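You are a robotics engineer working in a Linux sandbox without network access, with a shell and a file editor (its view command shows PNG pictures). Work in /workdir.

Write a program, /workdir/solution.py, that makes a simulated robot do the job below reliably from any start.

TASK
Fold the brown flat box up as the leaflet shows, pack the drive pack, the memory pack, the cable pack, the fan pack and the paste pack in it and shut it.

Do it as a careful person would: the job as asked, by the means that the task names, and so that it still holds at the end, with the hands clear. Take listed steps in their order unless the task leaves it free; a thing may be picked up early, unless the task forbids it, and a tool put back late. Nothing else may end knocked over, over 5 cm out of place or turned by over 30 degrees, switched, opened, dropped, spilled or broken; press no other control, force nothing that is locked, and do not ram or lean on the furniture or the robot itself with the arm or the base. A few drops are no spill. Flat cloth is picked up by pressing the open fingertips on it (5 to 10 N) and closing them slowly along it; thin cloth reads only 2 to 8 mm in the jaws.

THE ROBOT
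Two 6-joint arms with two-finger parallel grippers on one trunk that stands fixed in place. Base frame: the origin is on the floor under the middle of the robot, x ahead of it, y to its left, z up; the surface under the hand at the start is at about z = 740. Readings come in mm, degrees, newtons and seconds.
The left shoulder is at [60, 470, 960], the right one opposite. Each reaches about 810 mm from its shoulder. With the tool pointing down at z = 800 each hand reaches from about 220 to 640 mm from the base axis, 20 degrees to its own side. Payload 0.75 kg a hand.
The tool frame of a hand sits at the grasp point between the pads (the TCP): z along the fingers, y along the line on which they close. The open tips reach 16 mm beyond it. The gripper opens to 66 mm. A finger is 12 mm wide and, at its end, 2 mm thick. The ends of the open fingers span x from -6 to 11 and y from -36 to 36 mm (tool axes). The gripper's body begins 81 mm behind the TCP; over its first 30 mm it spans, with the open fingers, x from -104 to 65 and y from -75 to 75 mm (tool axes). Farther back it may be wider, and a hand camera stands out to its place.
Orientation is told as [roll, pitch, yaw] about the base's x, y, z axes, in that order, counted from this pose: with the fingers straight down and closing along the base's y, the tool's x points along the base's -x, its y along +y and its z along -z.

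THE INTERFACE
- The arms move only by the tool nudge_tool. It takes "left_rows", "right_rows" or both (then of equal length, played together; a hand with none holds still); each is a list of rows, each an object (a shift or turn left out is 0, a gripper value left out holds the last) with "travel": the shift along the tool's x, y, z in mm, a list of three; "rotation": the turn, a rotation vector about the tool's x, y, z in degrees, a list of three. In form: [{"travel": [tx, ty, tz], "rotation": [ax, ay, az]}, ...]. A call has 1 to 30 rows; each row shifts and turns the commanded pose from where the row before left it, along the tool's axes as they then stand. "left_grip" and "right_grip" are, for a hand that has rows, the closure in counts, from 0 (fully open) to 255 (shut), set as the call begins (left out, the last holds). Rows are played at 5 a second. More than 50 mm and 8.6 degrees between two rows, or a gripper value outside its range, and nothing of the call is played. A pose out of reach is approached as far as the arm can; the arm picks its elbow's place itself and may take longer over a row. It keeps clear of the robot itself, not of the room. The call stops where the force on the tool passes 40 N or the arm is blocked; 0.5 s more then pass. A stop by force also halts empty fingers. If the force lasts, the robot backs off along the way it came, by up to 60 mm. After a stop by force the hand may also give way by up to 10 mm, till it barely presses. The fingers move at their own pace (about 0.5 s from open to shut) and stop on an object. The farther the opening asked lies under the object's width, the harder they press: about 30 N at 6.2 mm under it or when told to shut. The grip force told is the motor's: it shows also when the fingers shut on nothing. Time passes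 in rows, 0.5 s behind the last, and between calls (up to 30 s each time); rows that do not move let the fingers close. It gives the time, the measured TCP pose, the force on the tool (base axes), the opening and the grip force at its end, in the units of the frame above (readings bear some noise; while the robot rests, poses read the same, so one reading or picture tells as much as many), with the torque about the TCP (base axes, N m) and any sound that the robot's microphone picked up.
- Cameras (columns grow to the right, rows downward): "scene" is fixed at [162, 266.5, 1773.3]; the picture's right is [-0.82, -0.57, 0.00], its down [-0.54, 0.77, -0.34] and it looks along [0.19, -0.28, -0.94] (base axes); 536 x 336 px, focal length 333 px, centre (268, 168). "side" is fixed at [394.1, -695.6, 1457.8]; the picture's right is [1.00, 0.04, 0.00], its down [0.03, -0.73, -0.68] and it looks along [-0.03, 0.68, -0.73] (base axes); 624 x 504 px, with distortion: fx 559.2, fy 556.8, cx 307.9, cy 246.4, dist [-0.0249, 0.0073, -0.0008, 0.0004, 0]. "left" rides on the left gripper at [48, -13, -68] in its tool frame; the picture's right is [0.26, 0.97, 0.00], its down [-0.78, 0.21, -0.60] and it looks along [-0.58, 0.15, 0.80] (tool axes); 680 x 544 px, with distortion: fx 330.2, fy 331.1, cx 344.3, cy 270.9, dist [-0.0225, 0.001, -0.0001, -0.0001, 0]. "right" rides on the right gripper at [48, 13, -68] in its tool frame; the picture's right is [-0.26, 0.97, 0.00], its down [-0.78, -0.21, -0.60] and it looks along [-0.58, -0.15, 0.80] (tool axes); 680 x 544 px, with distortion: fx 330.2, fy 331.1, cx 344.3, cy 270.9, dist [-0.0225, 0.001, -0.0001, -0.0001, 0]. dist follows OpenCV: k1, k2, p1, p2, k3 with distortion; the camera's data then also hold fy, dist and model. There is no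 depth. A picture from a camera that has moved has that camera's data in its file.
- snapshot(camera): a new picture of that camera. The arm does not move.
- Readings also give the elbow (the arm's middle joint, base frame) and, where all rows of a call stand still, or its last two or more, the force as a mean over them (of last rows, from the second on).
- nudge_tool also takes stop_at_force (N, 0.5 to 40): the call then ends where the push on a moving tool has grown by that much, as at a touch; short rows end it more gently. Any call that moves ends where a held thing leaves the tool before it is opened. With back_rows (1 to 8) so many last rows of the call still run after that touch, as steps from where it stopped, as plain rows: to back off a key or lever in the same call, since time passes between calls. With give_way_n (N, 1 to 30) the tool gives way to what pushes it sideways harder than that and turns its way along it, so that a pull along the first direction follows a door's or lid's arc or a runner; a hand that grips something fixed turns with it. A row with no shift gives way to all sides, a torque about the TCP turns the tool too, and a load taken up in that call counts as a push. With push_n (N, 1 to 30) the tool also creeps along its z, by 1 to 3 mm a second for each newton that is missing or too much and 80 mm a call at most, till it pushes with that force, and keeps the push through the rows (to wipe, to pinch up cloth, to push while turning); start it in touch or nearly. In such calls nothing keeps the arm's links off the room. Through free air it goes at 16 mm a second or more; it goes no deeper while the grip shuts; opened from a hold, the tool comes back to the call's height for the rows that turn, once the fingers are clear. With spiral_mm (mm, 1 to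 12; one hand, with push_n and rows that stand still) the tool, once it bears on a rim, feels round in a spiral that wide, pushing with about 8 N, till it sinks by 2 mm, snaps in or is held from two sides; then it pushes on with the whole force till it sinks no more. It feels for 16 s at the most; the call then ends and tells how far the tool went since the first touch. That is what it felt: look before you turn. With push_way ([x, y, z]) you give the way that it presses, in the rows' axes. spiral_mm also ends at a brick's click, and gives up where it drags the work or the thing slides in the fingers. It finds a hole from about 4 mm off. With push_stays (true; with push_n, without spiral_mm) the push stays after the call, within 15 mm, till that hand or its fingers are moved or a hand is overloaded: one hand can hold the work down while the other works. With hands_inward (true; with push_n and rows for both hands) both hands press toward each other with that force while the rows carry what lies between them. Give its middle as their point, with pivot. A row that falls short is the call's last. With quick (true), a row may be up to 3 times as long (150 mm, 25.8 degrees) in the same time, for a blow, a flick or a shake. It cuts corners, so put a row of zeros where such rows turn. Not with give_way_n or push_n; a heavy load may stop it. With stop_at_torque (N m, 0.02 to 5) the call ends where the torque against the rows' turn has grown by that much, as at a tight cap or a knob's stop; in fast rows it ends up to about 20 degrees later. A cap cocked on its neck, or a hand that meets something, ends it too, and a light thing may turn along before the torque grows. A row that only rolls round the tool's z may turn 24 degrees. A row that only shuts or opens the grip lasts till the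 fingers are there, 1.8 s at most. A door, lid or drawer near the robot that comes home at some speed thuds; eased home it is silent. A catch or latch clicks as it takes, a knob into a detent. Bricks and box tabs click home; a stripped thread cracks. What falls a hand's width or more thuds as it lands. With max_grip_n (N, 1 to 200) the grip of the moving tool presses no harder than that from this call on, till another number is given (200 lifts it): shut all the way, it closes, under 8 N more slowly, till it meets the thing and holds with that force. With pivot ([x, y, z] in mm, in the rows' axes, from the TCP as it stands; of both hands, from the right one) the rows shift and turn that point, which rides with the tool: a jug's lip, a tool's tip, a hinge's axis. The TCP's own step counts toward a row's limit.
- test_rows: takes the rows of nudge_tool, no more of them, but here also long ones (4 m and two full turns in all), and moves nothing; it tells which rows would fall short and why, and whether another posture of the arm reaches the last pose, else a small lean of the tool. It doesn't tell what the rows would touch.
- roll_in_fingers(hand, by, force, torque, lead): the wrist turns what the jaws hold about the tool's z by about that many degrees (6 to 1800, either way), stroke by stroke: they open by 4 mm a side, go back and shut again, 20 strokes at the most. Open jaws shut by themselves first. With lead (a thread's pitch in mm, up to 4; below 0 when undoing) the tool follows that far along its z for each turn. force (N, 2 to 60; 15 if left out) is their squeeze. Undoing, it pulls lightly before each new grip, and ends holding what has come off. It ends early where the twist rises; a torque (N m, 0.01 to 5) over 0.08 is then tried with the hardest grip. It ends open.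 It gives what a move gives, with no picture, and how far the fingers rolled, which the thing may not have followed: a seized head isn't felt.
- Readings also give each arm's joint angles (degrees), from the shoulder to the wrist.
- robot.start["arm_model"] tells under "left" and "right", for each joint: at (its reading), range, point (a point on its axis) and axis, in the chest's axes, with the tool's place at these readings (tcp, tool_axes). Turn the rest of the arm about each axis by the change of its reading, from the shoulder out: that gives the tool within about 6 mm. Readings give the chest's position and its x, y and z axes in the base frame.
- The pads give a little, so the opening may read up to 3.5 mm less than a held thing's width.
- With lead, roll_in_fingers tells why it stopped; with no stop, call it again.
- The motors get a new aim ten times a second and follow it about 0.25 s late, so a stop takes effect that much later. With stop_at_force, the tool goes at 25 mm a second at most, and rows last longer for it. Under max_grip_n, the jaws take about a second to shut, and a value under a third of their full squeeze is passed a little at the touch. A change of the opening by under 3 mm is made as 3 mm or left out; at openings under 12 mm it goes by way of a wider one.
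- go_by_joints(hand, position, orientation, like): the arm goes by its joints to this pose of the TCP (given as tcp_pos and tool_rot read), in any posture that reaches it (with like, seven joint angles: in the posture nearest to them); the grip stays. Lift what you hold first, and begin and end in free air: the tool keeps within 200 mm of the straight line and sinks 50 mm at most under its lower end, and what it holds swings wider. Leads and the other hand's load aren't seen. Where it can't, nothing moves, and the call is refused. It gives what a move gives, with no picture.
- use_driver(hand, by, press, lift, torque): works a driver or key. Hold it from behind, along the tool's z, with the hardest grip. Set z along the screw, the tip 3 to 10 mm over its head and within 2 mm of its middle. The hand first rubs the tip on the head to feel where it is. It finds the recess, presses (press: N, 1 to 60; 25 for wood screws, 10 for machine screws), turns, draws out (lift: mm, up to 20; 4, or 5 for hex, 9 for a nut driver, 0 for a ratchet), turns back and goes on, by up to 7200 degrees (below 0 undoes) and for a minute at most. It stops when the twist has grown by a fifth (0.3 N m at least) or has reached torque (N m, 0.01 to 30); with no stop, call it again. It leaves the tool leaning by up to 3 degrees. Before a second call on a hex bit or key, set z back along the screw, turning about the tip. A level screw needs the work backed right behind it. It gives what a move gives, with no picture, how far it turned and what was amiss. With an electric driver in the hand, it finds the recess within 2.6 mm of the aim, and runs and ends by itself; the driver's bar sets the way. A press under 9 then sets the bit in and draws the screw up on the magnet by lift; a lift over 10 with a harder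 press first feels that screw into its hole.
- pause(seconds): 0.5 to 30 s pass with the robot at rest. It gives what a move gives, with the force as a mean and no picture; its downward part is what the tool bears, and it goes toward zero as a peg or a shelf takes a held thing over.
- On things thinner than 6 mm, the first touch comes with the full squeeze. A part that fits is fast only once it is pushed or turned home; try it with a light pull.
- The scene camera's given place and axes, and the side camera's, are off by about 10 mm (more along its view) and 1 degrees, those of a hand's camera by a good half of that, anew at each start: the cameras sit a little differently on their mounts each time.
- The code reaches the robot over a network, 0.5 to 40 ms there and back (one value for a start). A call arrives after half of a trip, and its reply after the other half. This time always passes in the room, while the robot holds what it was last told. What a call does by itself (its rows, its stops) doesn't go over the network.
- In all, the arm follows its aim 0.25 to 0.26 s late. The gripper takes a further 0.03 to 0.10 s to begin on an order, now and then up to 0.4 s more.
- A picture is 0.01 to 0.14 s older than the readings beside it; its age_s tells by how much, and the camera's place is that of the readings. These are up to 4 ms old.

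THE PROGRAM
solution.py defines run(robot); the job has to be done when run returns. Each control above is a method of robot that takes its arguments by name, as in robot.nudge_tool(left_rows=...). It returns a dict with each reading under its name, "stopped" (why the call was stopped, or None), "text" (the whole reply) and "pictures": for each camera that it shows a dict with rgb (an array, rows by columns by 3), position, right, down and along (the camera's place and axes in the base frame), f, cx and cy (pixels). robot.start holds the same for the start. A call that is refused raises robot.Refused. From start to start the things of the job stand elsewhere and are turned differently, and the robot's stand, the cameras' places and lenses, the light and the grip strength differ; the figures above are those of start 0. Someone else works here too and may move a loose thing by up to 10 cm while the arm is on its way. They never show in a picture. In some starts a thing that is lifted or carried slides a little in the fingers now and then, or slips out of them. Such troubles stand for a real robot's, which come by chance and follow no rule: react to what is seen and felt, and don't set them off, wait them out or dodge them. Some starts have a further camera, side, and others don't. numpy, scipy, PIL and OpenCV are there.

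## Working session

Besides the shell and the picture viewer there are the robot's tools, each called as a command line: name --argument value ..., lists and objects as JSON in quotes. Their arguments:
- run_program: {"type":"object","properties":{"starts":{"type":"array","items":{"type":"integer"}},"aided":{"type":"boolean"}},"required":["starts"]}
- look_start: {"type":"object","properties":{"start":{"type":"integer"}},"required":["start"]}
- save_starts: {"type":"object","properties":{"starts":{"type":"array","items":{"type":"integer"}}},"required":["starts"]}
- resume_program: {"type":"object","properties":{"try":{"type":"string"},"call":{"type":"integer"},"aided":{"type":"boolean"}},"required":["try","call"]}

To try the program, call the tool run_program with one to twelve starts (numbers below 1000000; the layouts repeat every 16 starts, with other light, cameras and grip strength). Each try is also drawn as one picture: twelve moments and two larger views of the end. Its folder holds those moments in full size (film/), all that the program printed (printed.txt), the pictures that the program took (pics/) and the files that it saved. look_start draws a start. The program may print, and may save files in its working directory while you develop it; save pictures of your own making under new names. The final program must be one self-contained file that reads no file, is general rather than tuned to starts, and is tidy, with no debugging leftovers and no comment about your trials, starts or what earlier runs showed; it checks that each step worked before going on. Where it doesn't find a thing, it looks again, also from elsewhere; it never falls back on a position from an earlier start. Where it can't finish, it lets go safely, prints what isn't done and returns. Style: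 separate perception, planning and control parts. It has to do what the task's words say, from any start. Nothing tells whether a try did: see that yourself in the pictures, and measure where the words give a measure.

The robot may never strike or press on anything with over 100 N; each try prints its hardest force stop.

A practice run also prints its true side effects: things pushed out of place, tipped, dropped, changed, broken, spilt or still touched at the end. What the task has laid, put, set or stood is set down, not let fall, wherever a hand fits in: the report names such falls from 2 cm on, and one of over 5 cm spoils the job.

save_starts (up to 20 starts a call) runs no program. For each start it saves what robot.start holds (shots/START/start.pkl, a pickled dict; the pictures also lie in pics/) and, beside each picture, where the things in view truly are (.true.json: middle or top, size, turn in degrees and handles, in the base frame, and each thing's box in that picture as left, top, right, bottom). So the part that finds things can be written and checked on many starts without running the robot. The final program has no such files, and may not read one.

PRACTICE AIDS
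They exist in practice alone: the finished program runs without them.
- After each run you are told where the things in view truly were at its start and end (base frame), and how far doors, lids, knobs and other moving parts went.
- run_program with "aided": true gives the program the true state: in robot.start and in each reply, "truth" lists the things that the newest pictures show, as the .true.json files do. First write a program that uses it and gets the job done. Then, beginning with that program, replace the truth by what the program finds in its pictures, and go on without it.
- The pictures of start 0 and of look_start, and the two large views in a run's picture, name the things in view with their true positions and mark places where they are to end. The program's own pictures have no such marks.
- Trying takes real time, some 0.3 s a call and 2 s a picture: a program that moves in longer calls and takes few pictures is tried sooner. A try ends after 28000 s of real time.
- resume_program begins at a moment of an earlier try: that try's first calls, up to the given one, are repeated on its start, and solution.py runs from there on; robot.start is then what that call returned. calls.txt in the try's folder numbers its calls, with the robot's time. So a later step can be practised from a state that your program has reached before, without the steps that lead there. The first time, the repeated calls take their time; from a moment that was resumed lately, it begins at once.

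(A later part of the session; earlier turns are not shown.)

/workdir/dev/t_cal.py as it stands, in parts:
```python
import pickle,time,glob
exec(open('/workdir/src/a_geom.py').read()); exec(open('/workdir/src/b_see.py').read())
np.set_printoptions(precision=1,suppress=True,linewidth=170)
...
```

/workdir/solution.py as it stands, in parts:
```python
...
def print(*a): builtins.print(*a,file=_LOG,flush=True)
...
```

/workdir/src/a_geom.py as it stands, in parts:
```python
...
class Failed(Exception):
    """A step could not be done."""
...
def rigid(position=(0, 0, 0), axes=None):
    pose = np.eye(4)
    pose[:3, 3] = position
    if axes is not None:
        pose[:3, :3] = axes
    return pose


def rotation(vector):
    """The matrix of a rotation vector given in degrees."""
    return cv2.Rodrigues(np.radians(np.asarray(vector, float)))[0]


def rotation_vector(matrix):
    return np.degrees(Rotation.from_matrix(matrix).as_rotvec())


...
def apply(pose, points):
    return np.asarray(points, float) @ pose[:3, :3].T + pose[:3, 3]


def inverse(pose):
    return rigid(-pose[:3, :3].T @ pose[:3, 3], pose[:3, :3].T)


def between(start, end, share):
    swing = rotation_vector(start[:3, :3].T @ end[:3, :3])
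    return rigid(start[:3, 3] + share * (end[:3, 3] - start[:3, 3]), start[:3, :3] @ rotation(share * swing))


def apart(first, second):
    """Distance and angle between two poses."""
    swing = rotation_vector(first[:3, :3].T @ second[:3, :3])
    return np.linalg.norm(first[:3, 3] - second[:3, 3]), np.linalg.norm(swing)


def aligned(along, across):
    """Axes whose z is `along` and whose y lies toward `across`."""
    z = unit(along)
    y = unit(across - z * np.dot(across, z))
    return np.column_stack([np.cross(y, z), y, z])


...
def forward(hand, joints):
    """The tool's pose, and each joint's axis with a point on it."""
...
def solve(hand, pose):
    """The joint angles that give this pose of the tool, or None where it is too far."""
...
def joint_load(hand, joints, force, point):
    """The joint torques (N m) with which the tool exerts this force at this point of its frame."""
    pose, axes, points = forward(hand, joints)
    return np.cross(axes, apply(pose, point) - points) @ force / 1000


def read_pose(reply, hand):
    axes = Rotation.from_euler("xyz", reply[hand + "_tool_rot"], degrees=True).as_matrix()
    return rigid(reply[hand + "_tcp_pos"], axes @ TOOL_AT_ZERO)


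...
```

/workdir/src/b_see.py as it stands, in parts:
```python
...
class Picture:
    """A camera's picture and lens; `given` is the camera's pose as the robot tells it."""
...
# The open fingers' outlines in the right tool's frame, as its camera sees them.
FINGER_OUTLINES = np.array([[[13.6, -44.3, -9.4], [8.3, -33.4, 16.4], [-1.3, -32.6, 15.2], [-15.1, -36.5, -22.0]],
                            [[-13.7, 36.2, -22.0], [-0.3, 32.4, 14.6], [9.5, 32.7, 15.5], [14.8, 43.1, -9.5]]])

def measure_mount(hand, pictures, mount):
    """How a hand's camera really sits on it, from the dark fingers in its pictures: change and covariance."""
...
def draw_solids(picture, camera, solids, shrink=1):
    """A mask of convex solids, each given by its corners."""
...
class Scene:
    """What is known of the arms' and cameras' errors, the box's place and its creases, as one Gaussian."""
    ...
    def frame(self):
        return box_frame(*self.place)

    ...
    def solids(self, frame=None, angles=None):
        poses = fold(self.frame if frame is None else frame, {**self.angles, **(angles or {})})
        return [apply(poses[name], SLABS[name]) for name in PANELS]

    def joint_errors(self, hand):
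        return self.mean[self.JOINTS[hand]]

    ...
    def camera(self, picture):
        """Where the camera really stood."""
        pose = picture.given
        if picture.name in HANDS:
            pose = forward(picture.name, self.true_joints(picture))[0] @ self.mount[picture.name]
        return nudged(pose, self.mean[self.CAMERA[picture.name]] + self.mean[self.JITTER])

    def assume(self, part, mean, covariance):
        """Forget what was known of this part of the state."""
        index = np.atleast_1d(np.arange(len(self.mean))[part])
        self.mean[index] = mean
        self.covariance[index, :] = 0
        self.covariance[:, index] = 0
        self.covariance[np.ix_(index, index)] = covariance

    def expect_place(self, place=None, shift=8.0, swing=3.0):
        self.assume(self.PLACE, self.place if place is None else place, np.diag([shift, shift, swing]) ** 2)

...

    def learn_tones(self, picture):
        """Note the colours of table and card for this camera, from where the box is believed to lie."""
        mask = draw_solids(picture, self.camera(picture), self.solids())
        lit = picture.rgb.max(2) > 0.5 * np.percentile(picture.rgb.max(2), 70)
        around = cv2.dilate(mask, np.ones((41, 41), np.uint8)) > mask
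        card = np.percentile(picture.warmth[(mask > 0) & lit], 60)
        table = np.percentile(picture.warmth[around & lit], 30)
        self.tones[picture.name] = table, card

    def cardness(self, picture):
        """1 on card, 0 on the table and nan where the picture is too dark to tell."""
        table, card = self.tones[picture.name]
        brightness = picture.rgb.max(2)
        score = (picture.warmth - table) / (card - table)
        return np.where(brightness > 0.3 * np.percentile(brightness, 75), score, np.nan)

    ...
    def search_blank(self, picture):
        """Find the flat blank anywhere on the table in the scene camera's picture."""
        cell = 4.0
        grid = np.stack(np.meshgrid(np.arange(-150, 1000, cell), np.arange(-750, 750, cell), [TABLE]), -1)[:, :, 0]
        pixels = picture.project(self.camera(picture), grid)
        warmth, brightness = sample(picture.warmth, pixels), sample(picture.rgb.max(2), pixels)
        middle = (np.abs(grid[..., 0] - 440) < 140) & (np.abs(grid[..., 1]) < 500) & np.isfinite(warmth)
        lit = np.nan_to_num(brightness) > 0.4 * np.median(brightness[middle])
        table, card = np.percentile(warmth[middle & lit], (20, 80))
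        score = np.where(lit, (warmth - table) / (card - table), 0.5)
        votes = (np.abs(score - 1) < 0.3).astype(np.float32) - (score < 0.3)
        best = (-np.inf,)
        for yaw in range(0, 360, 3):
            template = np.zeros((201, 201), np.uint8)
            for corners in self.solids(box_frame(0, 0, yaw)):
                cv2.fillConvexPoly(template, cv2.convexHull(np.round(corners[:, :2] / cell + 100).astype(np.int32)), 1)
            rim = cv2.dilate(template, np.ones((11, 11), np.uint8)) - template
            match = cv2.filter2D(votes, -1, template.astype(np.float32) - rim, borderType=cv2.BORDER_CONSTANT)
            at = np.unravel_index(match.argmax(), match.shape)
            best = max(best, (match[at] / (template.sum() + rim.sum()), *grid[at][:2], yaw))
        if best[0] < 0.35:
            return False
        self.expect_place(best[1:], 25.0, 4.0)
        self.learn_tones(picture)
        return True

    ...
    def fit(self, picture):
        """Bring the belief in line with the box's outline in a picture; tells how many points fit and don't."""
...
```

```bash
cd /workdir/src; python3 - <<'E'
s=open('b_see.py').read()
a=s.index('    def learn_tones'); b=s.index('    def cardness')
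s=s[:a]+'''    def learn_tones(self, pictures):
        """Note how warm table and card look to a camera, from where the box is believed to lie."""
        card, table = [], []
        for picture in pictures:
            mask = draw_solids(picture, self.camera(picture), self.solids())
            lit = picture.rgb.max(2) > 0.5 * np.percentile(picture.rgb.max(2), 70)
            around = cv2.dilate(mask, np.ones((picture.size[0] // 8,) * 2, np.uint8)) > mask
            card.append(picture.warmth[(mask > 0) & lit])
            table.append(picture.warmth[around & lit])
        card, table = np.median(np.concatenate(card)), np.concatenate(table)
        self.tones[pictures[0].name] = np.median(table[table < np.percentile(table, 10) + 0.06]), card

'''+s[b:]
s=s.replace('self.learn_tones(picture)','self.learn_tones([picture])')
s=s.replace('''[[[13.6, -44.3, -9.4], [8.3, -33.4, 16.4], [-1.3, -32.6, 15.2], [-15.1, -36.5, -22.0]],
                            [[-13.7, 36.2, -22.0], [-0.3, 32.4, 14.6], [9.5, 32.7, 15.5], [14.8, 43.1, -9.5]]]''','''[[[14.0, -44.2, -9.4], [8.6, -33.3, 16.4], [-1.0, -32.6, 15.2], [-14.8, -36.6, -22.0]],
                            [[-14.0, 36.1, -22.0], [-0.6, 32.4, 14.6], [9.2, 32.8, 15.5], [14.4, 43.2, -9.5]]]''')
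open('b_see.py','w').write(s)
E
cat > c_plan.py <<'E'


# ============================================================ planning

PLATFORM_X, PLATFORM_Z = 180.0, 833.0             # the front and top of the robot's stand
# Balls (x, y, z, radius) that cover the hand, without its fingertips.
HAND_BALLS = np.array([(x, y, z, 6) for x in (-30, 14) for y in (-69, 69) for z in (-86, -104)]
                      + [(-8, y, -55, 20) for y in (-40, 40)] + [(-2, y, -20, 12) for y in (-38, 38)]
                      + [(48, y, -75, 18) for y in (-13, 13)] + [(-78, 0, -112, 30), (-50, 0, -125, 30)]
                      + [(-8, y, -97, 22) for y in (-40, 0, 40)] + [(0, 0, -145, 38), (0, 0, -195, 38)], float)


def balls(hand, pose, joints):
    """Centres and radii of balls round the hand and forearm."""
    _, _, points = forward(hand, joints)
    forearm = [points[3] + share * (points[2] - points[3]) for share in (0.2, 0.4, 0.6, 0.8)]
    return np.vstack([apply(pose, HAND_BALLS[:, :3]), forearm]), np.r_[HAND_BALLS[:, 3], [36] * 4]


def tool_pose(point, along, across, at=TIP):
    """The pose with the tool's point `at` on `point`, its fingers pointing `along` and closing `across`."""
    axes = aligned(along, np.asarray(across, float))
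    return rigid(np.asarray(point, float) - axes @ at, axes)


def facing(point, along, heading):
    """The pose with the fingertips at `point` and the hand's camera looking toward a compass heading."""
    return tool_pose(point, along, (-sin(heading), cos(heading), 0))


def moved(pose, shift):
    return rigid(shift) @ pose


def backed(pose, distance):
    """The pose drawn back along the fingers."""
    return pose @ rigid((0, 0, -distance))


def room(scene, hand, pose, other=None):
    """The least margin (mm, or half degrees) that this pose leaves; below zero it can't be taken."""
    joints = solve(hand, pose)
    if joints is None:
        return -100.0
    readings = joints - scene.joint_errors(hand)
    limits = 2 * min((readings - JOINT_RANGE[0]).min(), (JOINT_RANGE[1] - readings).min())
    centres, radii = balls(hand, pose, joints)
    table = (centres[:, 2] - radii).min() - TABLE - 4
    stand = (np.maximum(centres[:, 0] - PLATFORM_X, centres[:, 2] - PLATFORM_Z) - radii).min() - 16
    margin = min(limits, 3 * table, stand)
    if other is not None:
        gaps = np.linalg.norm(centres[:, None] - other[0], axis=2) - radii[:, None] - other[1]
        margin = min(margin, gaps.min() - 20)
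    return margin


def other_hand(hand):
    return HANDS[hand == "left"]


def best_plan(scene, plans, other=None):
    """Of (hand, poses, penalty, ...) the one with the most room for its penalty, or None if none fits."""
    best, best_score = None, -np.inf
    for plan in plans:
        hand, poses, penalty = plan[:3]
        if 30 - penalty <= best_score:
            continue
        margin = 30.0
        for pose in poses:
            margin = min(margin, room(scene, hand, pose, other))
            if margin < 0:
                break
        if margin >= 0 and margin - penalty > best_score:
            rolls = np.array([solve(hand, pose)[3:] for pose in poses])
            if len(poses) < 2 or np.abs(np.diff(rolls, axis=0)).max() < 120:
                best, best_score = plan, margin - penalty
    return best
E
cat > d_move.py <<'E'


# ============================================================ control

SAG = np.array([0.0, 0.95, 0.45, 0.0, 0.0, 0.0])
STICTION = np.array([0.12, 0.68, 0.38, 0.15, 0.2, 0.2])
NO_FORCE = np.zeros(3)


class Arm:
    """One arm's command: where it should truly be, and what it is told so as to get there."""

    def __init__(self, hand, scene):
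        self.hand, self.scene = hand, scene
        self.aim = None                   # the pose that the robot was last told
        self.goal = None                  # where the tool is meant to be
        self.force = NO_FORCE             # what it is meant to exert there
        self.contact = TIP
        self.way = np.zeros(6)            # which way each joint last turned, -1 to 1
        self.lag = np.array([SAG + STICTION, SAG - STICTION])
        self.reading = self.joints = None

    def read(self, reply):
        self.reading = read_pose(reply, self.hand)
        joints = solve(self.hand, self.reading)
        self.joints = np.delete(np.array(reply[self.hand + "_joint angles"], float), 2)
        if joints is not None and np.abs(joints - self.joints).max() < 1:
            self.joints = joints

    @property
    def true_joints(self):
        return self.joints + self.scene.joint_errors(self.hand)

    @property
    def pose(self):
        return forward(self.hand, self.true_joints)[0]

    @property
    def balls(self):
        return balls(self.hand, self.pose, self.true_joints)

    def rest_here(self):
        self.goal, self.force = self.pose, NO_FORCE

    def joints_for(self, pose):
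        joints = solve(self.hand, pose)
        if joints is None:
            raise Failed(f"the {self.hand} hand can't reach far enough")
        return joints

    def aim_for(self, joints, change, force):
        """The pose to command so that the joints, turning by `change`, get here and exert this force."""
        self.way = np.clip(self.way + change / 0.12, -1, 1)
        lag = self.lag[0] + (self.lag[1] - self.lag[0]) * (self.way + 1) / 2
        give = joint_load(self.hand, joints, force, self.contact) / JOINT_STIFFNESS
        told = joints - self.scene.joint_errors(self.hand) - lag + give
        return forward(self.hand, np.clip(told, JOINT_RANGE[0] - 2, JOINT_RANGE[1] + 2))[0]

    def learn_lag(self):
        """After a move through free air, note how far each joint stayed behind its command."""
        told = solve(self.hand, self.aim)
        for side, chosen in enumerate((self.way < -0.99, self.way > 0.99)):
            if told is not None:
                usual = SAG + (1 - 2 * side) * STICTION
                learnt = np.clip(self.lag[side] + 0.7 * (self.joints - told - self.lag[side]), usual - 0.7, usual + 0.7)
                self.lag[side, chosen] = learnt[chosen]


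class Arms:
    """Moves the two arms in true coordinates, and takes pictures."""

    def __init__(self, robot, scene):
        self.robot, self.scene = robot, scene
        self.arm = {hand: Arm(hand, scene) for hand in HANDS}
        self.reply = None
        self.heard = ""
        self.take(robot.start)

    def __getitem__(self, hand):
        return self.arm[hand]

    def take(self, reply):
        self.reply = {key: value for key, value in reply.items() if key != "pictures"}
        self.heard += " ".join(line for line in reply.get("text", "").split("\n") if "sound" in line or "hear" in line)
        for arm in self.arm.values():
            arm.read(reply)

    def opening(self, hand):
        return self.reply[hand + "_grip_width"]

    def picture(self, camera):
        return Picture(camera, self.robot.snapshot(camera=camera)["pictures"][camera])

    def swing(self, hand, pose):
        """Go there by the joints; this also makes the robot's command known exactly."""
        arm = self[hand]
        joints = arm.joints_for(pose)
        aim = arm.aim_for(joints, joints - arm.true_joints, NO_FORCE)
        angles = Rotation.from_matrix(aim[:3, :3] @ TOOL_AT_ZERO).as_euler("xyz", degrees=True)
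        self.take(self.robot.go_by_joints(hand=hand, position=aim[:3, 3].tolist(), orientation=angles.tolist(),
                                          like=np.insert(joints, 2, 0.0).tolist()))
        arm.aim, arm.goal, arm.force = aim, pose, NO_FORCE

    def play(self, aims, openings=None, **options):
        """Command these poses, one a row; False if the robot stopped on the way."""
        count = max(len(poses) for poses in aims.values())
        rows = {hand: [] for hand in aims}
        for i in range(count):
            ends = {hand: poses[min(i, len(poses) - 1)] for hand, poses in aims.items()}
            gaps = [apart(self[hand].aim, end) for hand, end in ends.items()]
            parts = max(1, *(math.ceil(max(distance / 49, angle / 8.5)) for distance, angle in gaps))
            for hand, end in ends.items():
                start = self[hand].aim
                for part in range(1, parts + 1):
                    aim = between(start, end, part / parts)
                    step = inverse(self[hand].aim) @ aim
                    rows[hand].append({"travel": step[:3, 3].tolist(),
                                       "rotation": rotation_vector(step[:3, :3]).tolist()})
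                    self[hand].aim = aim
        grips = {hand + "_grip": round(255 * (1 - width / WIDEST)) for hand, width in (openings or {}).items()}
        total = len(next(iter(rows.values())))
        for first in range(0, total, 30):
            batch = {hand + "_rows": rows[hand][first:first + 30] for hand in rows}
            self.take(self.robot.nudge_tool(**batch, **grips, **options))
            if self.reply["stopped"] or "as far as the arm can" in self.reply["text"]:
                for hand in aims:
                    self[hand].aim = self[hand].reading
                    self[hand].rest_here()
                return False
        return True

    def move(self, paths, step=25.0, forces=None, free=False, **options):
        """Lead the tools along straight lines through these poses, while their forces go over to `forces`."""
        paths = {hand: [self[hand].goal, *(path if isinstance(path, list) else [path])] for hand, path in paths.items()}
        legs = max(len(path) for path in paths.values()) - 1
        paths = {hand: path + path[-1:] * (legs + 1 - len(path)) for hand, path in paths.items()}
        counts = [max(1, *(math.ceil(max(distance / step, angle / min(7.5, 0.6 * step)))
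                           for distance, angle in (apart(*path[leg:leg + 2]) for path in paths.values())))
                  for leg in range(legs)]
        aims = {}
        for hand, path in paths.items():
            arm = self[hand]
            poses = [between(*path[leg:leg + 2], (i + 1) / count) for leg, count in enumerate(counts) for i in range(count)]
            force = np.asarray((forces or {}).get(hand, arm.force), float)
            joints = [arm.true_joints if free else arm.joints_for(arm.goal)] + [arm.joints_for(pose) for pose in poses]
            aims[hand] = [arm.aim_for(joints[i], joints[i] - joints[i - 1], arm.force + (force - arm.force) * min(1, i / 2))
                          for i in range(1, len(joints))]
            if len(poses) == 1 and not np.array_equal(force, arm.force):
                aims[hand].append(arm.aim_for(joints[1], 0, force))
            arm.goal, arm.force = path[-1], force
        done = self.play(aims, **options)
        for hand in paths if free and done else ():
            self[hand].learn_lag()
        return done

    def settle(self, *hands, within=0.8):
        """Trim the commands until these free hands stand at their goals."""
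        for _ in range(3):
            misses = {hand: apart(self[hand].pose @ rigid(TIP), self[hand].goal @ rigid(TIP)) for hand in hands}
            off = [hand for hand, (distance, angle) in misses.items() if distance > within or angle > 0.6 * within]
            if not off:
                return
            self.move({hand: self[hand].goal for hand in off}, free=True)

    def travel(self, targets, **options):
        """Go through free air with the joints turning evenly, never lower than on the straight line."""
        paths = {}
        for hand, pose in targets.items():
            arm = self[hand]
            start, end = arm.joints_for(arm.goal), arm.joints_for(pose)
            paths[hand] = []
            for share in np.linspace(0, 1, 5)[1:]:
                on_way = forward(hand, start + share * (end - start))[0]
                height = arm.goal[2, 3] + share * (pose[2, 3] - arm.goal[2, 3])
                raised = moved(on_way, Z * max(0.0, height - on_way[2, 3]))
                paths[hand].append(raised if room(self.scene, hand, raised) >= 0 else on_way)
        return self.move(paths, step=42.0, forces={hand: NO_FORCE for hand in targets}, free=True, **options)

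    def grip(self, hand, opening, squeeze=200, rows=1):
        """Open or shut one hand where it stands."""
        self.play({hand: [self[hand].aim] * rows}, {hand: opening}, max_grip_n=squeeze)
        return self.opening(hand)
E
cat > e_job.py <<'E'


# ============================================================ the job

def parked(hand):
    side = -MIRROR[hand]
    return facing((290, 400 * side, TABLE + 230), -Z, -50 * side)


class Job:
    def __init__(self, robot):
        self.scene = Scene(robot.start)
        self.arms = Arms(robot, self.scene)

    def calibrate(self):
        """Find the blank, and learn the arms' and cameras' errors by looking at it from several poses."""
        scene, arms = self.scene, self.arms
        for hand in HANDS:
            arms.swing(hand, parked(hand))
        overview = arms.picture("scene")
        if not scene.search_blank(overview):
            raise Failed("the flat box was not found")
        scene.fit(overview)
        middle = apply(scene.frame, (0, 70, 0)) * [0.5, 0.5, 1] + [205, 0, 0]
        views = [((-70, -210, 190), (0.15, 0.2), 50), ((-50, -130, 120), (0.1, 0.6), -10),
                 ((40, -150, 110), (0.5, 0.5), -70), ((60, -220, 160), (0.0, 0.1), 120),
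                 ((20, -140, 130), (0.3, 0.35), 175), ((0, -200, 170), (0.45, 0.1), 85)]
        pictures = {hand: [] for hand in HANDS}
        for offset, lean, heading in views:
            poses = {hand: facing(middle + np.multiply(offset, [1, sign, 1]), (lean[0], lean[1] * sign, -1), heading * sign)
                     for hand, sign in MIRROR.items()}
            poses = {hand: pose for hand, pose in poses.items() if room(scene, hand, pose) > 0}
            if poses:
                arms.travel(poses)
            for hand in poses:
                pictures[hand].append(arms.picture(hand))
        for hand in HANDS:
            scene.assume(scene.CAMERA[hand], *measure_mount(hand, pictures[hand], scene.mount[hand]))
            scene.learn_tones(pictures[hand])
        for pair in itertools.zip_longest(*pictures.values()):
            for picture in filter(None, pair):
                log("cal", picture.name, scene.fit(picture))
        for hand in HANDS:
            arms[hand].rest_here()
E
cat > ../dev/harness.py <<'E'

import pickle,base64,builtins,copy,traceback
np.set_printoptions(precision=1,suppress=True,linewidth=200)
_LOG=open('log.txt','w')
def log(*a): builtins.print(*[round(float(x),1) if isinstance(x,(float,np.floating)) else x for x in a],file=_LOG,flush=True)
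_SH={'brown flat box ':'','left ':'-','right ':'+','front ':'f','back ':'b','lid wing':'wing','lid flap':'flap',' ':''}
def _short(n):
    for a,c in _SH.items(): n=n.replace(a,c)
    return n
class Spy:
    def __init__(s,r,n=0): s.r=r; s.start=r.start; s.Refused=r.Refused; s.n=n; s.truth=r.start.get('truth'); s.clock=0; s.pics=0
    def __getattr__(s,k):
        def f(**kw):
            o=getattr(s.r,k)(**kw); s.n+=1; s.truth=o.get('truth',s.truth); s.clock=o.get('clock',s.clock)
            if k!='snapshot':
                ex=[l[:230] for l in o['text'].split('\n') if not l.startswith(('clock','left_','right_','chest','left joints','right joints','stops so far'))]
                if ex: log('  !!',s.n,ex)
            else: s.pics+=1
            return o
        return f
SPY=None;JOB=None
def T(tag='',only=None):
    if not SPY.truth: log(f'[{SPY.n}]',tag); return {}
    D={t['name']:t for t in SPY.truth}; x=D.get('brown flat box')
    log(f'[{SPY.n}]',tag,(*map(round,x['centre']),round(x['yaw']),x['tilt']) if x else None,' '.join(f"{_short(n)}={t['now']:.0f}" for n,t in sorted(D.items()) if 'now' in t and abs(t['now'])>.5))
    return D
def S(h,at=TIP):
    a=JOB.arms[h]; F=JOB.scene.frame; r=JOB.arms.reply
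    log('     ',h[0],'tip',apply(inverse(F)@a.pose,at),'err',F[:3,:3].T@(apply(a.pose,at)-apply(a.goal,at)),'rot',F[:3,:3].T@rotation_vector(a.pose[:3,:3]@a.goal[:3,:3].T),'F',np.round(F[:3,:3].T@r[h+'_force']).astype(int),'w',r[h+'_grip_width'],r[h+'_gripper_force'])
def B(tag=''):
    s=JOB.scene; log('      est',tag,s.place,' '.join(f'{n}={a:.0f}' for n,a in s.angles.items() if abs(a)>1))
def CK(name):
    JOB.arms.robot=None; pickle.dump((SPY.n,_state(JOB)),open(f'ck_{name}.pkl','wb')); JOB.arms.robot=SPY; log('CK',name,SPY.n,'t',SPY.clock,'pics',SPY.pics)
def _state(j):
    return dict(job={k:v for k,v in vars(j).items() if k not in('scene','arms')},scene=vars(j.scene),arms={k:v for k,v in vars(j.arms).items() if k not in('scene','robot','arm')},arm={h:{k:v for k,v in vars(j.arms[h]).items() if k!='scene'} for h in HANDS})
def begin(robot):
    global SPY,JOB
    if RESUME is None:
        SPY=Spy(robot); JOB=Job(SPY); return JOB
    n,st=pickle.loads(base64.b64decode(RESUME)); SPY=Spy(robot,n); j=JOB=Job.__new__(Job); vars(j).update(st['job'])
    j.scene=Scene.__new__(Scene); vars(j.scene).update(st['scene']); j.arms=Arms.__new__(Arms); vars(j.arms).update(st['arms'],scene=j.scene,robot=SPY,arm={})
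    for h in HANDS: a=j.arms.arm[h]=Arm(h,j.scene); vars(a).update(st['arm'][h])
    return j
def run(robot):
    j=begin(robot)
    try: main(j)
    except Exception: log(traceback.format_exc()[-900:])
E
cat > ../dev/mk.py <<'E'
import sys,glob,base64,pickle
src=''.join(open(f).read() for f in sorted(glob.glob('/workdir/src/[a-y]_*.py')))
R=None
if len(sys.argv)>2:
    d=glob.glob(f'/workdir/runs/{sys.argv[2]}*/')[0]; raw=open(d+f'ck_{sys.argv[3]}.pkl','rb').read(); R=base64.b64encode(raw); print('resume',d,pickle.loads(raw)[0])
out=src+open('/workdir/dev/harness.py').read()+f'\nRESUME={R!r}\n'+open('/workdir/dev/'+sys.argv[1]).read()
compile(out,'solution.py','exec'); open('/workdir/solution.py','w').write(out)
E
cat > ../dev/x1.py <<'E'
def pinch_pose(F,point,out,tilt,lean,flip,at):
    """tool with finger point `at` on `point`; closing along `out`, body tipped inward by tilt, leaning along the crease"""
    out=np.array(out,float); ax=np.cross(out,Z)
    A=rotation(ax*tilt)@rotation(out*lean)@aligned(-Z,out*flip)
    return F@rigid(np.array(point,float)-A@at,A)
def tipat(flip,lean,y):
    return np.array([4-5*np.sign(lean)*flip*0,y*flip,16.])
def lift(j,s,press,squeeze,top=48):
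    sc,A=j.scene,j.arms; out=X*s
    def path(F,lean,flip):
        at=tipat(flip,lean,-33); lift=5*abs(sin(lean))
        return [pinch_pose(F,(s*93.5,0,CARD+lift+h),out,t,lean,flip,at) for h,t in((60,-2),(8,-2),(0,-2),(0,top/2),(0,top))],at
    pl=best_plan(sc,[(h,path(sc.frame,l,f)[0],abs(l)*.4,l,f) for h in HANDS for l in range(-40,41,10) for f in(1,-1)])
    if pl is None: log('no plan'); return
    h,P,_,lean,flip=pl; log('plan',h,lean,flip)
    A.travel({k:parked(k) for k in HANDS if k!=h}); A.travel({h:moved(P[0],Z*50)}); A.move({h:P[0]},free=True)
    sc.expect_place(); log(sc.fit(A.picture(h))); P,at=path(sc.frame,lean,flip)
    A.move({h:P[1]},free=True); A.settle(h); log(sc.fit(A.picture(h))); B(); P,at=path(sc.frame,lean,flip); A.move({h:P[1]},free=True); A.settle(h); S(h,at)
    A[h].contact=at; A.move({h:P[2]},step=4,forces={h:-Z*press}); S(h,at); T('down')
    A.grip(h,0,squeeze,4); S(h,at); T('shut')
    for t in (8,20,34,top):
        A.move({h:between(P[2],P[4],0) if 0 else pinch_pose(sc.frame,(s*93.5,0,CARD+5*abs(sin(lean))),out,t,lean,flip,at)},step=6); S(h,at); T(f'tilt{t}')
    A.picture(h); A.grip(h,66); T('open'); A.move({h:backed(A[h].goal,40)},forces={h:NO_FORCE}); A.move({h:moved(A[h].goal,Z*80)}); T('off')
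def main(j):
    if RESUME is None:
        j.calibrate(); B(); T(); log([(j.scene.joint_errors(h),j.scene.mean[j.scene.CAMERA[h]],np.array(j.scene.tones[h])*100) for h in HANDS]); CK('cal')
    lift(j,1,18,9); lift(j,-1,18,9)
E
cd ../dev; cat > lg.sh <<'E'
#!/bin/bash
# print the log of the newest n runs
for d in $(ls -dt /workdir/runs/*/ | head -${1:-1} | sort); do echo "== $d"; cat $d/log.txt; done
E
chmod +x lg.sh; python3 mk.py x1.py
```

```text
(no output)
```

run_program --starts '[5]' --aided true

```text
start 5: the program ran to its end; ended at 92 s after 62 calls; force stops 0; side effects: none; picture: runs/013_start5/film.png
truly, at the start (base frame, mm): brown flat box middle [406.0, -84.0, 741.0], turned 2.0 degrees; drive pack middle [571.0, 293.0, 748.0], turned -98.0 degrees; brown flat box inside top [406.0, -83.0, 743.0], turned 2.0 degrees; memory pack middle [321.0, 487.0, 748.0], turned -166.0 degrees; cable pack middle [466.0, -355.0, 749.0], turned 71.0 degrees; fan pack middle [361.0, -370.0, 749.0], turned 34.0 degrees; paste pack middle [540.0, 454.0, 749.0], turned -137.0 degrees; brown flat box left side middle [278.0, -89.0, 741.0], turned to 0.0 degrees (shut 90.0, open 0.0); brown flat box back wall middle [402.0, 29.0, 741.0], turned to -0.0 degrees (shut 90.0, open 0.0); brown flat box left back ear middle [274.0, 23.0, 741.0], turned to 0.0 degrees (shut 90.0, open 0.0); brown flat box front wall middle [411.0, -198.0, 741.0], turned to -0.0 degrees (shut 90.0, open 0.0); brown flat box left front ear middle [283.0, -202.0, 741.0], turned to -0.0 degrees (shut 90.0, open 0.0); brown flat box wall top middle [412.0, -227.0, 741.0], turned to -0.0 degrees (shut 90.0, open 0.0); brown flat box left lid wing middle [280.0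, 136.0, 741.0], turned to 0.0 degrees (shut 90.0, open 0.0); brown flat box lid middle [398.0, 137.0, 741.0], turned to 0.0 degrees (shut 90.0, open 0.0); brown flat box inner wall middle [413.0, -257.0, 741.0], turned to -0.0 degrees (shut 90.0, open 0.0)
truly, at the end (base frame, mm): brown flat box middle [441.0, -84.0, 742.0], turned 1.0 degrees; drive pack middle [571.0, 293.0, 748.0], turned -98.0 degrees; brown flat box inside top [441.0, -82.0, 743.0], turned 1.0 degrees; memory pack middle [321.0, 487.0, 748.0], turned -166.0 degrees; cable pack middle [466.0, -355.0, 749.0], turned 71.0 degrees; fan pack middle [361.0, -370.0, 749.0], turned 34.0 degrees; paste pack middle [540.0, 454.0, 749.0], turned -137.0 degrees; brown flat box left side middle [315.0, -85.0, 751.0], turned to 21.7 degrees (shut 90.0, open 0.0); brown flat box left front ear middle [316.0, -198.0, 751.0], turned to -0.1 degrees (shut 90.0, open 0.0); brown flat box left back ear middle [314.0, 27.0, 751.0], turned to -0.0 degrees (shut 90.0, open 0.0); brown flat box front wall middle [443.0, -197.0, 742.0], turned to -0.0 degrees (shut 90.0, open 0.0); brown flat box back wall middle [440.0, 30.0, 741.0], turned to 0.0 degrees (shut 90.0, open 0.0); brown flat box wall top middle [443.0, -227.0, 741.0], turned to 0.0 degrees (shut 90.0, open 0.0); brown flat box inner wall middle [443.0, -256.0, 742.0], turned to 0.0 degrees (shut 90.0, open 0.0); brown flat box left lid wing middle [321.0, 139.0, 742.0], turned to 0.0 degrees (shut 90.0, open 0.0); brown flat box right side middle [569.0, -82.0, 742.0], turned to 0.1 degrees (shut 90.0, open 0.0)
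truly, parts that move: brown flat box left side turns from 90 (shut) to 0 (open) degrees: 0 at the start, 0 to 50 on the way, 21.7 at the end; brown flat box back wall turns from 90 (shut) to 0 (open) degrees: -0 at the start, -0 to 0.1 on the way, 0 at the end; brown flat box left back ear turns from 90 (shut) to 0 (open) degrees: 0 at the start, 0 to 0 on the way, -0 at the end; brown flat box front wall turns from 90 (shut) to 0 (open) degrees: -0 at the start, -0 to 0.1 on the way, -0 at the end; brown flat box left front ear turns from 90 (shut) to 0 (open) degrees: -0 at the start, -0.1 to -0 on the way, -0.1 at the end; brown flat box wall top turns from 90 (shut) to 0 (open) degrees: -0 at the start, -0 to -0 on the way, 0 at the end; brown flat box left lid wing turns from 90 (shut) to 0 (open) degrees: 0 at the start, 0 to 0 on the way, 0 at the end; brown flat box lid turns from 90 (shut) to 0 (open) degrees: 0 at the start, 0 to 0 on the way, 0 at the end
```

```bash
/workdir/dev/lg.sh
```

```text
== /workdir/runs/013_start5/
cal left (147, 10)
cal right (158, 5)
cal left (83, 7)
cal right (102, 1)
cal left (57, 7)
cal right (60, 7)
cal left (168, 9)
cal right (171, 1)
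cal left (137, 8)
cal right (133, 0)
cal left (147, 1)
cal right (125, 0)
      est  [405.9 -83.6   2.2] 
[21]  (406, -84, 741, 2, 0) 
[(array([ 0.6,  0.2,  0. , -1.7, -0.4,  0.1]), array([ 8.5, 11.5,  9.1,  0.1,  0.1,  0.4]), array([-12.3,  14.1], dtype=float32)), (array([ 1. ,  0.2,  0. , -2.6, -0.4,  1.4]), array([-2.9, -1.3, -7.1,  0.5, -0.1,  0.4]), array([-11. ,  15.5], dtype=float32))]
CK cal 21 t 26.2 pics 13
plan right 40 1
(42, 0)
(28, 0)
      est  [406.1 -81.1   2.3] 
      r tip [93.   0.7 13.7] err [-0.5  0.7 -0.5] rot [-0.1  0.2  0.1] F [ 0  0 -3] w 66.0 0.1
      r tip [92.  -1.1  5.2] err [-1.5 -1.1 -1. ] rot [-0.1  0.2  0. ] F [-1 -3 23] w 66.0 0.1
[32] down (406, -84, 741, 2, 0) 
      r tip [92.8 -0.8  5.6] err [-0.7 -0.8 -0.6] rot [ 0.   0.3 -0.1] F [ 0 -2 22] w 61.2 8.1
[33] shut (409, -84, 741, 2, 0) 
      r tip [91.9 -1.   5.5] err [-1.6 -1.  -0.7] rot [-0.1  0.8 -0.3] F [ 7  2 14] w 60.8 6.5
[34] tilt8 (409, -84, 741, 2, 0) +side=11
      r tip [86.6 -0.1  1.6] err [-6.9 -0.1 -4.6] rot [-0.5  0.4  0.5] F [-1 -1 11] w 39.6 0.1
[35] tilt20 (414, -84, 741, 3, 0) 
      r tip [82.4 -0.6 -8.3] err [-11.1  -0.6 -14.5] rot [-1.9  0.7  0.8] F [3 4 2] w 12.8 0.2
[36] tilt34 (419, -84, 741, 3, 0) 
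      r tip [ 88.  -12.  -10.7] err [ -5.5 -12.  -16.9] rot [-2.1  2.5 -1.1] F [ 2 -1 14] w 0.0 21.5
[37] tilt48 (418, -84, 742, 3, 0) 
[39] open (415, -84, 741, 3, 0) 
[41] off (404, -86, 742, 1, 0) 
plan right 0 -1
(64, 0)
(58, 0)
      est  [402.  -83.2   1.2] 
      r tip [-93.7   0.8  11.1] err [-0.2  0.8  0.1] rot [-0.1  0.1  0.2] F [ 4  8 -5] w 66.0 0.0
      r tip [-95.1  -4.4   1.8] err [-1.6 -4.4 -1.2] rot [-1.   0.2 -0.3] F [-1 -3 25] w 65.6 0.1
[53] down (404, -86, 741, 1, 0) 
      r tip [-91.7  -4.3   2. ] err [ 1.8 -4.3 -1. ] rot [-0.7 -0.1 -0.4] F [ 0 -1 22] w 57.8 9.0
[54] shut (403, -86, 741, 1, 0) 
      r tip [-91.5  -4.2   1.5] err [ 2.  -4.2 -1.5] rot [-0.7 -0.1 -0.3] F [-5 -9 22] w 57.4 7.3
[55] tilt8 (403, -86, 741, 1, 0) -side=11
      r tip [-91.4  -4.2   1. ] err [ 2.1 -4.2 -2. ] rot [-0.4  0.1 -0.3] F [-5 -6 21] w 56.6 9.6
[56] tilt20 (403, -86, 741, 1, 0) -side=25
      r tip [-91.9  -3.9  -0.6] err [ 1.6 -3.9 -3.6] rot [-0.2  0.2  0.1] F [-6 -7 22] w 54.4 6.2
[57] tilt34 (403, -86, 741, 1, 0) -side=39
      r tip [-95.3  -3.9  -2.8] err [-1.8 -3.9 -5.8] rot [-0.4  0.4  0.5] F [ -7 -10  22] w 49.6 8.3
[58] tilt48 (404, -85, 741, 1, 0) -side=50
[60] open (405, -85, 741, 1, 0) -side=22
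[62] off (441, -84, 742, 1, 0) -side=22
```

```bash
cd /workdir/dev; cat > x2.py <<'E'
def pinch_pose(F,point,out,tilt,lean,flip,at):
    out=np.array(out,float); ax=np.cross(out,Z)
    A=rotation(ax*tilt)@rotation(out*lean)@aligned(-Z,out*flip)
    return F@rigid(np.array(point,float)-A@at,A)
def lift(j,pt,out,press,squeeze,push=0,tilts=(8,16,30,48),leans=range(-40,41,10),slip=()):
    sc,A=j.scene,j.arms; out=np.array(out,float)
    def pose(h,t,lean,flip,w=66):
        at=np.array([4+4.5*np.sign(lean)*flip*0,-w/2*flip,16.])
        return pinch_pose(sc.frame,(*pt,CARD+4*abs(sin(lean))+h),out,t,lean,flip,at),at
    pl=best_plan(sc,[(h,[pose(z,t,l,f)[0] for z,t in((60,-2),(0,-2),(0,24),(0,48))],abs(l)*.4,l,f) for h in HANDS for l in leans for f in(1,-1)])
    if pl is None: log('no plan'); return
    h,P,_,lean,flip=pl; log('plan',h,lean,flip,press,squeeze,push)
    o=other_hand(h)
    if apart(A[o].goal,parked(o))[0]>20: A.travel({o:parked(o)})
    A.travel({h:P[0]})
    sc.expect_place(); sc.fit(A.picture(h)); p,at=pose(8,-2,lean,flip)
    A.move({h:p},free=True); A.settle(h); A[h].contact=at
    A.move({h:pose(0,-2,lean,flip)[0]},step=4,forces={h:-Z*press}); S(h,at); T('down')
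    for g in slip: log('slip',g,A.grip(h,0,g,6),A.reply[h+'_gripper_force'])
    if not slip:
        w=A.grip(h,0,squeeze,4); f=-Z*press-sc.frame[:3,:3]@out*push
        for t in tilts:
            p,at=pose(0,t,lean,flip,max(A.opening(h),45)); A.move({h:p},step=6,forces={h:f}); S(h,at); T(f'tilt{t}')
            if A.opening(h)<w-14: break
    A.grip(h,66); A.move({h:moved(A[h].goal,Z*5)},forces={h:NO_FORCE}); A.move({h:moved(A[h].goal,Z*80)}); T('off')
def main(j):
    lift(j,(-87,240),-X,18,9,slip=(9,12,15,18,22,27))
    lift(j,(93.5,0),X,18,13)
    lift(j,(-93.5,0),-X,18,6)
    lift(j,(0,-138),-Y,18,12)
    lift(j,(87,240),X,18,12,6)
E
python3 mk.py x2.py 013 cal
```

```text
resume /workdir/runs/013_start5/ 21
```

resume_program --try "013_start5" --call 21 --aided true

```text
start 5: the program ran to its end; ended at 165 s after 70 calls; force stops 0; side effects: flat box lid is still touched; picture: runs/014_start5/film.png
truly, at the start (base frame, mm): brown flat box middle [406.0, -84.0, 741.0], turned 2.0 degrees; drive pack middle [571.0, 293.0, 748.0], turned -98.0 degrees; brown flat box inside top [406.0, -83.0, 743.0], turned 2.0 degrees; memory pack middle [321.0, 487.0, 748.0], turned -166.0 degrees; cable pack middle [466.0, -355.0, 749.0], turned 71.0 degrees; fan pack middle [361.0, -370.0, 749.0], turned 34.0 degrees; paste pack middle [540.0, 454.0, 749.0], turned -137.0 degrees; brown flat box left side middle [278.0, -89.0, 741.0], turned to 0.0 degrees (shut 90.0, open 0.0); brown flat box back wall middle [402.0, 29.0, 741.0], turned to -0.0 degrees (shut 90.0, open 0.0); brown flat box left back ear middle [274.0, 23.0, 741.0], turned to 0.0 degrees (shut 90.0, open 0.0); brown flat box front wall middle [411.0, -198.0, 741.0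], turned to -0.0 degrees (shut 90.0, open 0.0); brown flat box left front ear middle [283.0, -202.0, 741.0], turned to -0.0 degrees (shut 90.0, open 0.0); brown flat box wall top middle [412.0, -227.0, 741.0], turned to -0.0 degrees (shut 90.0, open 0.0); brown flat box left lid wing middle [280.0, 136.0, 741.0], turned to 0.0 degrees (shut 90.0, open 0.0); brown flat box lid middle [398.0, 137.0, 741.0], turned to 0.0 degrees (shut 90.0, open 0.0); brown flat box inner wall middle [413.0, -257.0, 741.0], turned to -0.0 degrees (shut 90.0, open 0.0)
truly, at the end (base frame, mm): brown flat box middle [384.0, -76.0, 765.0], turned 0.0 degrees; drive pack middle [571.0, 293.0, 748.0], turned -98.0 degrees; brown flat box inside top [384.0, -75.0, 766.0], turned 0.0 degrees; memory pack middle [321.0, 487.0, 748.0], turned -166.0 degrees; cable pack middle [466.0, -355.0, 749.0], turned 71.0 degrees; fan pack middle [361.0, -370.0, 749.0], turned 34.0 degrees; paste pack middle [540.0, 454.0, 749.0], turned -137.0 degrees; brown flat box right lid wing middle [500.0, 143.0, 815.0], turned to 21.7 degrees (shut 90.0, open 0.0); brown flat box lid middle [384.0, 141.0, 807.0], turned to 1.8 degrees (shut 90.0, open 0.0); brown flat box lid flap middle [383.0, 242.0, 830.0], turned to 0.1 degrees (shut 90.0, open 0.0); brown flat box right back ear middle [512.0, 35.0, 785.0], turned to 0.6 degrees (shut 90.0, open 0.0); brown flat box back wall middle [384.0, 36.0, 784.0], turned to 1.9 degrees (shut 90.0, open 0.0); brown flat box left lid wing middle [266.0, 144.0, 808.0], turned to 0.3 degrees (shut 90.0, open 0.0); brown flat box right side middle [512.0, -76.0, 767.0], turned to 4.5 degrees (shut 90.0, open 0.0); brown flat box left back ear middle [258.0, 33.0, 793.0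], turned to -0.1 degrees (shut 90.0, open 0.0); brown flat box inner wall middle [384.0, -246.0, 746.0], turned to 17.0 degrees (shut 90.0, open 0.0)
truly, parts that move: brown flat box left side turns from 90 (shut) to 0 (open) degrees: 0 at the start, 0 to 54.9 on the way, 23.7 at the end; brown flat box back wall turns from 90 (shut) to 0 (open) degrees: -0 at the start, -0.1 to 1.9 on the way, 1.9 at the end; brown flat box left back ear turns from 90 (shut) to 0 (open) degrees: 0 at the start, -0.1 to 0 on the way, -0.1 at the end; brown flat box front wall turns from 90 (shut) to 0 (open) degrees: -0 at the start, -0.1 to 0.1 on the way, -0.1 at the end; brown flat box left front ear turns from 90 (shut) to 0 (open) degrees: -0 at the start, -0.3 to -0 on the way, -0.3 at the end; brown flat box wall top turns from 90 (shut) to 0 (open) degrees: -0 at the start, -0.1 to 14.8 on the way, 1.2 at the end; brown flat box left lid wing turns from 90 (shut) to 0 (open) degrees: 0 at the start, 0 to 0.3 on the way, 0.3 at the end; brown flat box lid turns from 90 (shut) to 0 (open) degrees: 0 at the start, 0 to 1.8 on the way, 1.8 at the end
```

```bash
/workdir/dev/lg.sh; sed -n 20,24p /workdir/runs/013_start5/calls.txt | cut -c1-150
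```

```text
== /workdir/runs/014_start5/
plan left 0 -1 18 9 0
      l tip [-89.4 244.1   2. ] err [-2.4  4.1 -1. ] rot [0.7 0.2 0.4] F [-2  3 26] w 65.6 0.1
[26] down (406, -84, 742, 2, 0) 
slip 9 52.6 7.7
slip 12 52.4 9.6
slip 15 52.4 13.0
slip 18 52.2 18.7
slip 22 52.2 18.6
slip 27 51.6 23.1
[35] off (407, -84, 742, 2, 0) 
plan right 40 1 18 13 0
      r tip [92.8 -0.5  5.5] err [-0.7 -0.5 -0. ] rot [ 0.   0.1 -0.1] F [-2 -3 23] w 66.0 0.1
[40] down (407, -84, 741, 2, 0) 
      r tip [94.7 -0.2  5.8] err [ 1.2 -0.2  0.2] rot [ 0.2 -0.2 -0.3] F [10  4 18] w 59.2 12.3
[42] tilt8 (409, -84, 741, 2, 0) +side=12
      r tip [95.3 -1.   5.5] err [ 1.8 -1.  -0.1] rot [ 0.2  0.  -1.2] F [11  6 16] w 54.4 9.6
[43] tilt16 (408, -84, 741, 2, 0) +side=19
      r tip [82.8 -1.6 -8.4] err [-10.7  -1.6 -14. ] rot [-1.8  0.3  1.2] F [-3  1 12] w 0.0 25.2
[44] tilt30 (414, -84, 741, 3, 0) +side=4
[47] off (395, -83, 742, 0, 0) +side=4
plan right 0 -1 18 6 0
      r tip [-94.7  -4.    1.9] err [-1.2 -4.  -1.1] rot [-0.8  0.3 -0.9] F [-3 -5 27] w 65.2 0.1
[54] down (395, -83, 741, 0, 0) +side=4
      r tip [-95.   -3.8   2.2] err [-1.5 -3.8 -0.8] rot [-0.7  0.4 -0.9] F [ -6 -10  24] w 57.6 6.4
[56] tilt8 (395, -83, 741, 0, 0) -side=12 +side=4
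      r tip [-94.7  -3.5   2.3] err [-1.2 -3.5 -0.7] rot [-0.8  0.5 -0.8] F [ -7 -11  25] w 57.2 5.0
[57] tilt16 (395, -83, 741, 0, 0) -side=21 +side=4
      r tip [-95.   -3.4   2. ] err [-1.5 -3.4 -1. ] rot [-0.8  0.6 -0.3] F [ -9 -12  25] w 55.2 8.5
[58] tilt30 (395, -83, 741, 0, 0) -side=36 +side=4
      r tip [-94.7  -3.2   2.6] err [-1.2 -3.2 -0.4] rot [-0.5  0.6 -0.1] F [-6 -8 26] w 53.2 6.3
[59] tilt48 (395, -82, 741, 0, 0) -side=55 +side=4
[62] off (397, -85, 742, -1, 0) -side=24 +side=4
plan right 0 1 18 12 0
      r tip [  -0.7 -139.1    1.8] err [-0.7 -1.1 -1.2] rot [-0.2  0.7  0.1] F [-4 -3 24] w 65.6 0.0
[68] down (397, -85, 742, -1, 0) -side=24 +side=4
      r tip [  -1.  -139.5    1.6] err [-1.  -1.5 -1.4] rot [-0.4  0.2  0.2] F [-6 -6 23] w 57.8 10.4
[70] tilt8 (397, -85, 742, -1, 0) innerwall=6 -side=24 +side=4 walltop=6
      r tip [  -1.  -139.4    2. ] err [-1.  -1.4 -1. ] rot [-0.3  0.4  0. ] F [-7 -8 25] w 57.4 9.3
[71] tilt16 (397, -85, 742, -1, 0) innerwall=10 -side=24 +side=4 walltop=10
      r tip [  -0.9 -139.9    1.5] err [-0.9 -1.9 -1.5] rot [-0.4  0.3 -0.2] F [-6 -6 24] w 55.6 8.5
[72] tilt30 (397, -85, 742, -1, 0) innerwall=20 -side=24 +side=4 walltop=15
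      r tip [  -0.6 -141.2    1.2] err [-0.6 -3.2 -1.8] rot [-0.3  0.1 -0.7] F [-6 -6 25] w 52.0 9.7
[73] tilt48 (397, -85, 742, -1, 0) innerwall=44 -side=24 +side=4 walltop=9
[76] off (398, -80, 742, -1, 0) innerwall=17 -side=24 +side=4 walltop=1
plan left -10 1 18 12 6
      l tip [ 85.6 241.7   1.6] err [-1.4  1.7 -2.1] rot [ 0.3  0.3 -0.4] F [-3  2 20] w 66.0 1.1
[83] down (398, -80, 742, -1, 0) innerwall=17 +bear=1 +side=4
      l tip [ 82.7 241.3   1.7] err [-4.3  1.3 -2. ] rot [0.5 1.  0.3] F [12 -4 17] w 55.6 9.4
[85] tilt8 (398, -80, 742, 0, 0) innerwall=17 +bear=1 +wing=12 +side=4
      l tip [ 82.3 241.2   1.9] err [-4.7  1.2 -1.8] rot [0.4 0.7 0.3] F [11 -3 19] w 54.8 9.7
[86] tilt16 (397, -80, 742, 0, 0) innerwall=17 +bear=1 +wing=23 +side=4
      l tip [ 82.  241.3   1.9] err [-5.   1.3 -1.8] rot [0.5 0.6 0.2] F [ 8 -4 15] w 51.6 6.5
[87] tilt30 (396, -80, 742, -1, 0) innerwall=17 +bear=1 +wing=40 +side=4
      l tip [ 84.8 240.9   0.1] err [-2.2  0.9 -3.6] rot [-0.3  1.2  0.2] F [ 9 -1 19] w 41.6 4.0
[88] tilt48 (392, -80, 742, 0, 0) innerwall=17 +bear=1 +wing=49 +side=4
[91] off (384, -76, 765, 0, 9) bwall=2 innerwall=17 lid=2 +bear=1 +wing=22 +side=4
20 26.3 s snapshot
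21 26.3 s snapshot
22 30.3 s nudge_tool
23 36.2 s nudge_tool
24 37.4 s nudge_tool
```

```bash
cd /workdir; ls runs/014_start5/film | tr '\n' ' '; cat dev/mont.py | head -20; python3 -c "
from PIL import Image; import glob
for f in sorted(glob.glob('runs/014_start5/film/*'))[-4:]: print(f,Image.open(f).size if f.endswith('png') or f.endswith('jpg') else '')"
```

```text
00_0s.png 01_13s.png 02_26s.png 03_39s.png 04_50s.png 05_67s.png 06_80s.png 07_97s.png 08_119s.png 09_133s.png 10_151s.png 11_165s.png #!/usr/bin/env python3
"""mont.py out cols scale files... (file may have :r for rot180, :x0,y0,x1,y1 crop)"""
import sys,cv2,numpy as np,os
out,cols,sc=sys.argv[1],int(sys.argv[2]),float(sys.argv[3])
ims=[]
for f in sys.argv[4:]:
    p=f.split(':'); im=cv2.imread(p[0])
    for o in p[1:]:
        if o=='r': im=cv2.rotate(im,cv2.ROTATE_180)
        elif o=='g': im=(255*(im/255.)**0.55).astype(np.uint8)
        else:
            a=list(map(int,o.split(','))); im=im[a[1]:a[3],a[0]:a[2]]
    im=cv2.resize(im,None,fx=sc,fy=sc,interpolation=cv2.INTER_CUBIC if sc>1 else cv2.INTER_AREA)
    cv2.putText(im,os.path.basename(p[0])[:-4],(3,14),0,0.5,(0,255,255),1)
    ims.append(im)
H=max(i.shape[0] for i in ims);W=max(i.shape[1] for i in ims)
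R=(len(ims)+cols-1)//cols
M=np.zeros((R*H,cols*W,3),np.uint8)
for k,i in enumerate(ims): M[k//cols*H:k//cols*H+i.shape[0],k%cols*W:k%cols*W+i.shape[1]]=i
cv2.imwrite(out,M)
runs/014_start5/film/08_119s.png (640, 400)
runs/014_start5/film/09_133s.png (640, 400)
runs/014_start5/film/10_151s.png (640, 400)
runs/014_start5/film/11_165s.png (640, 400)
```

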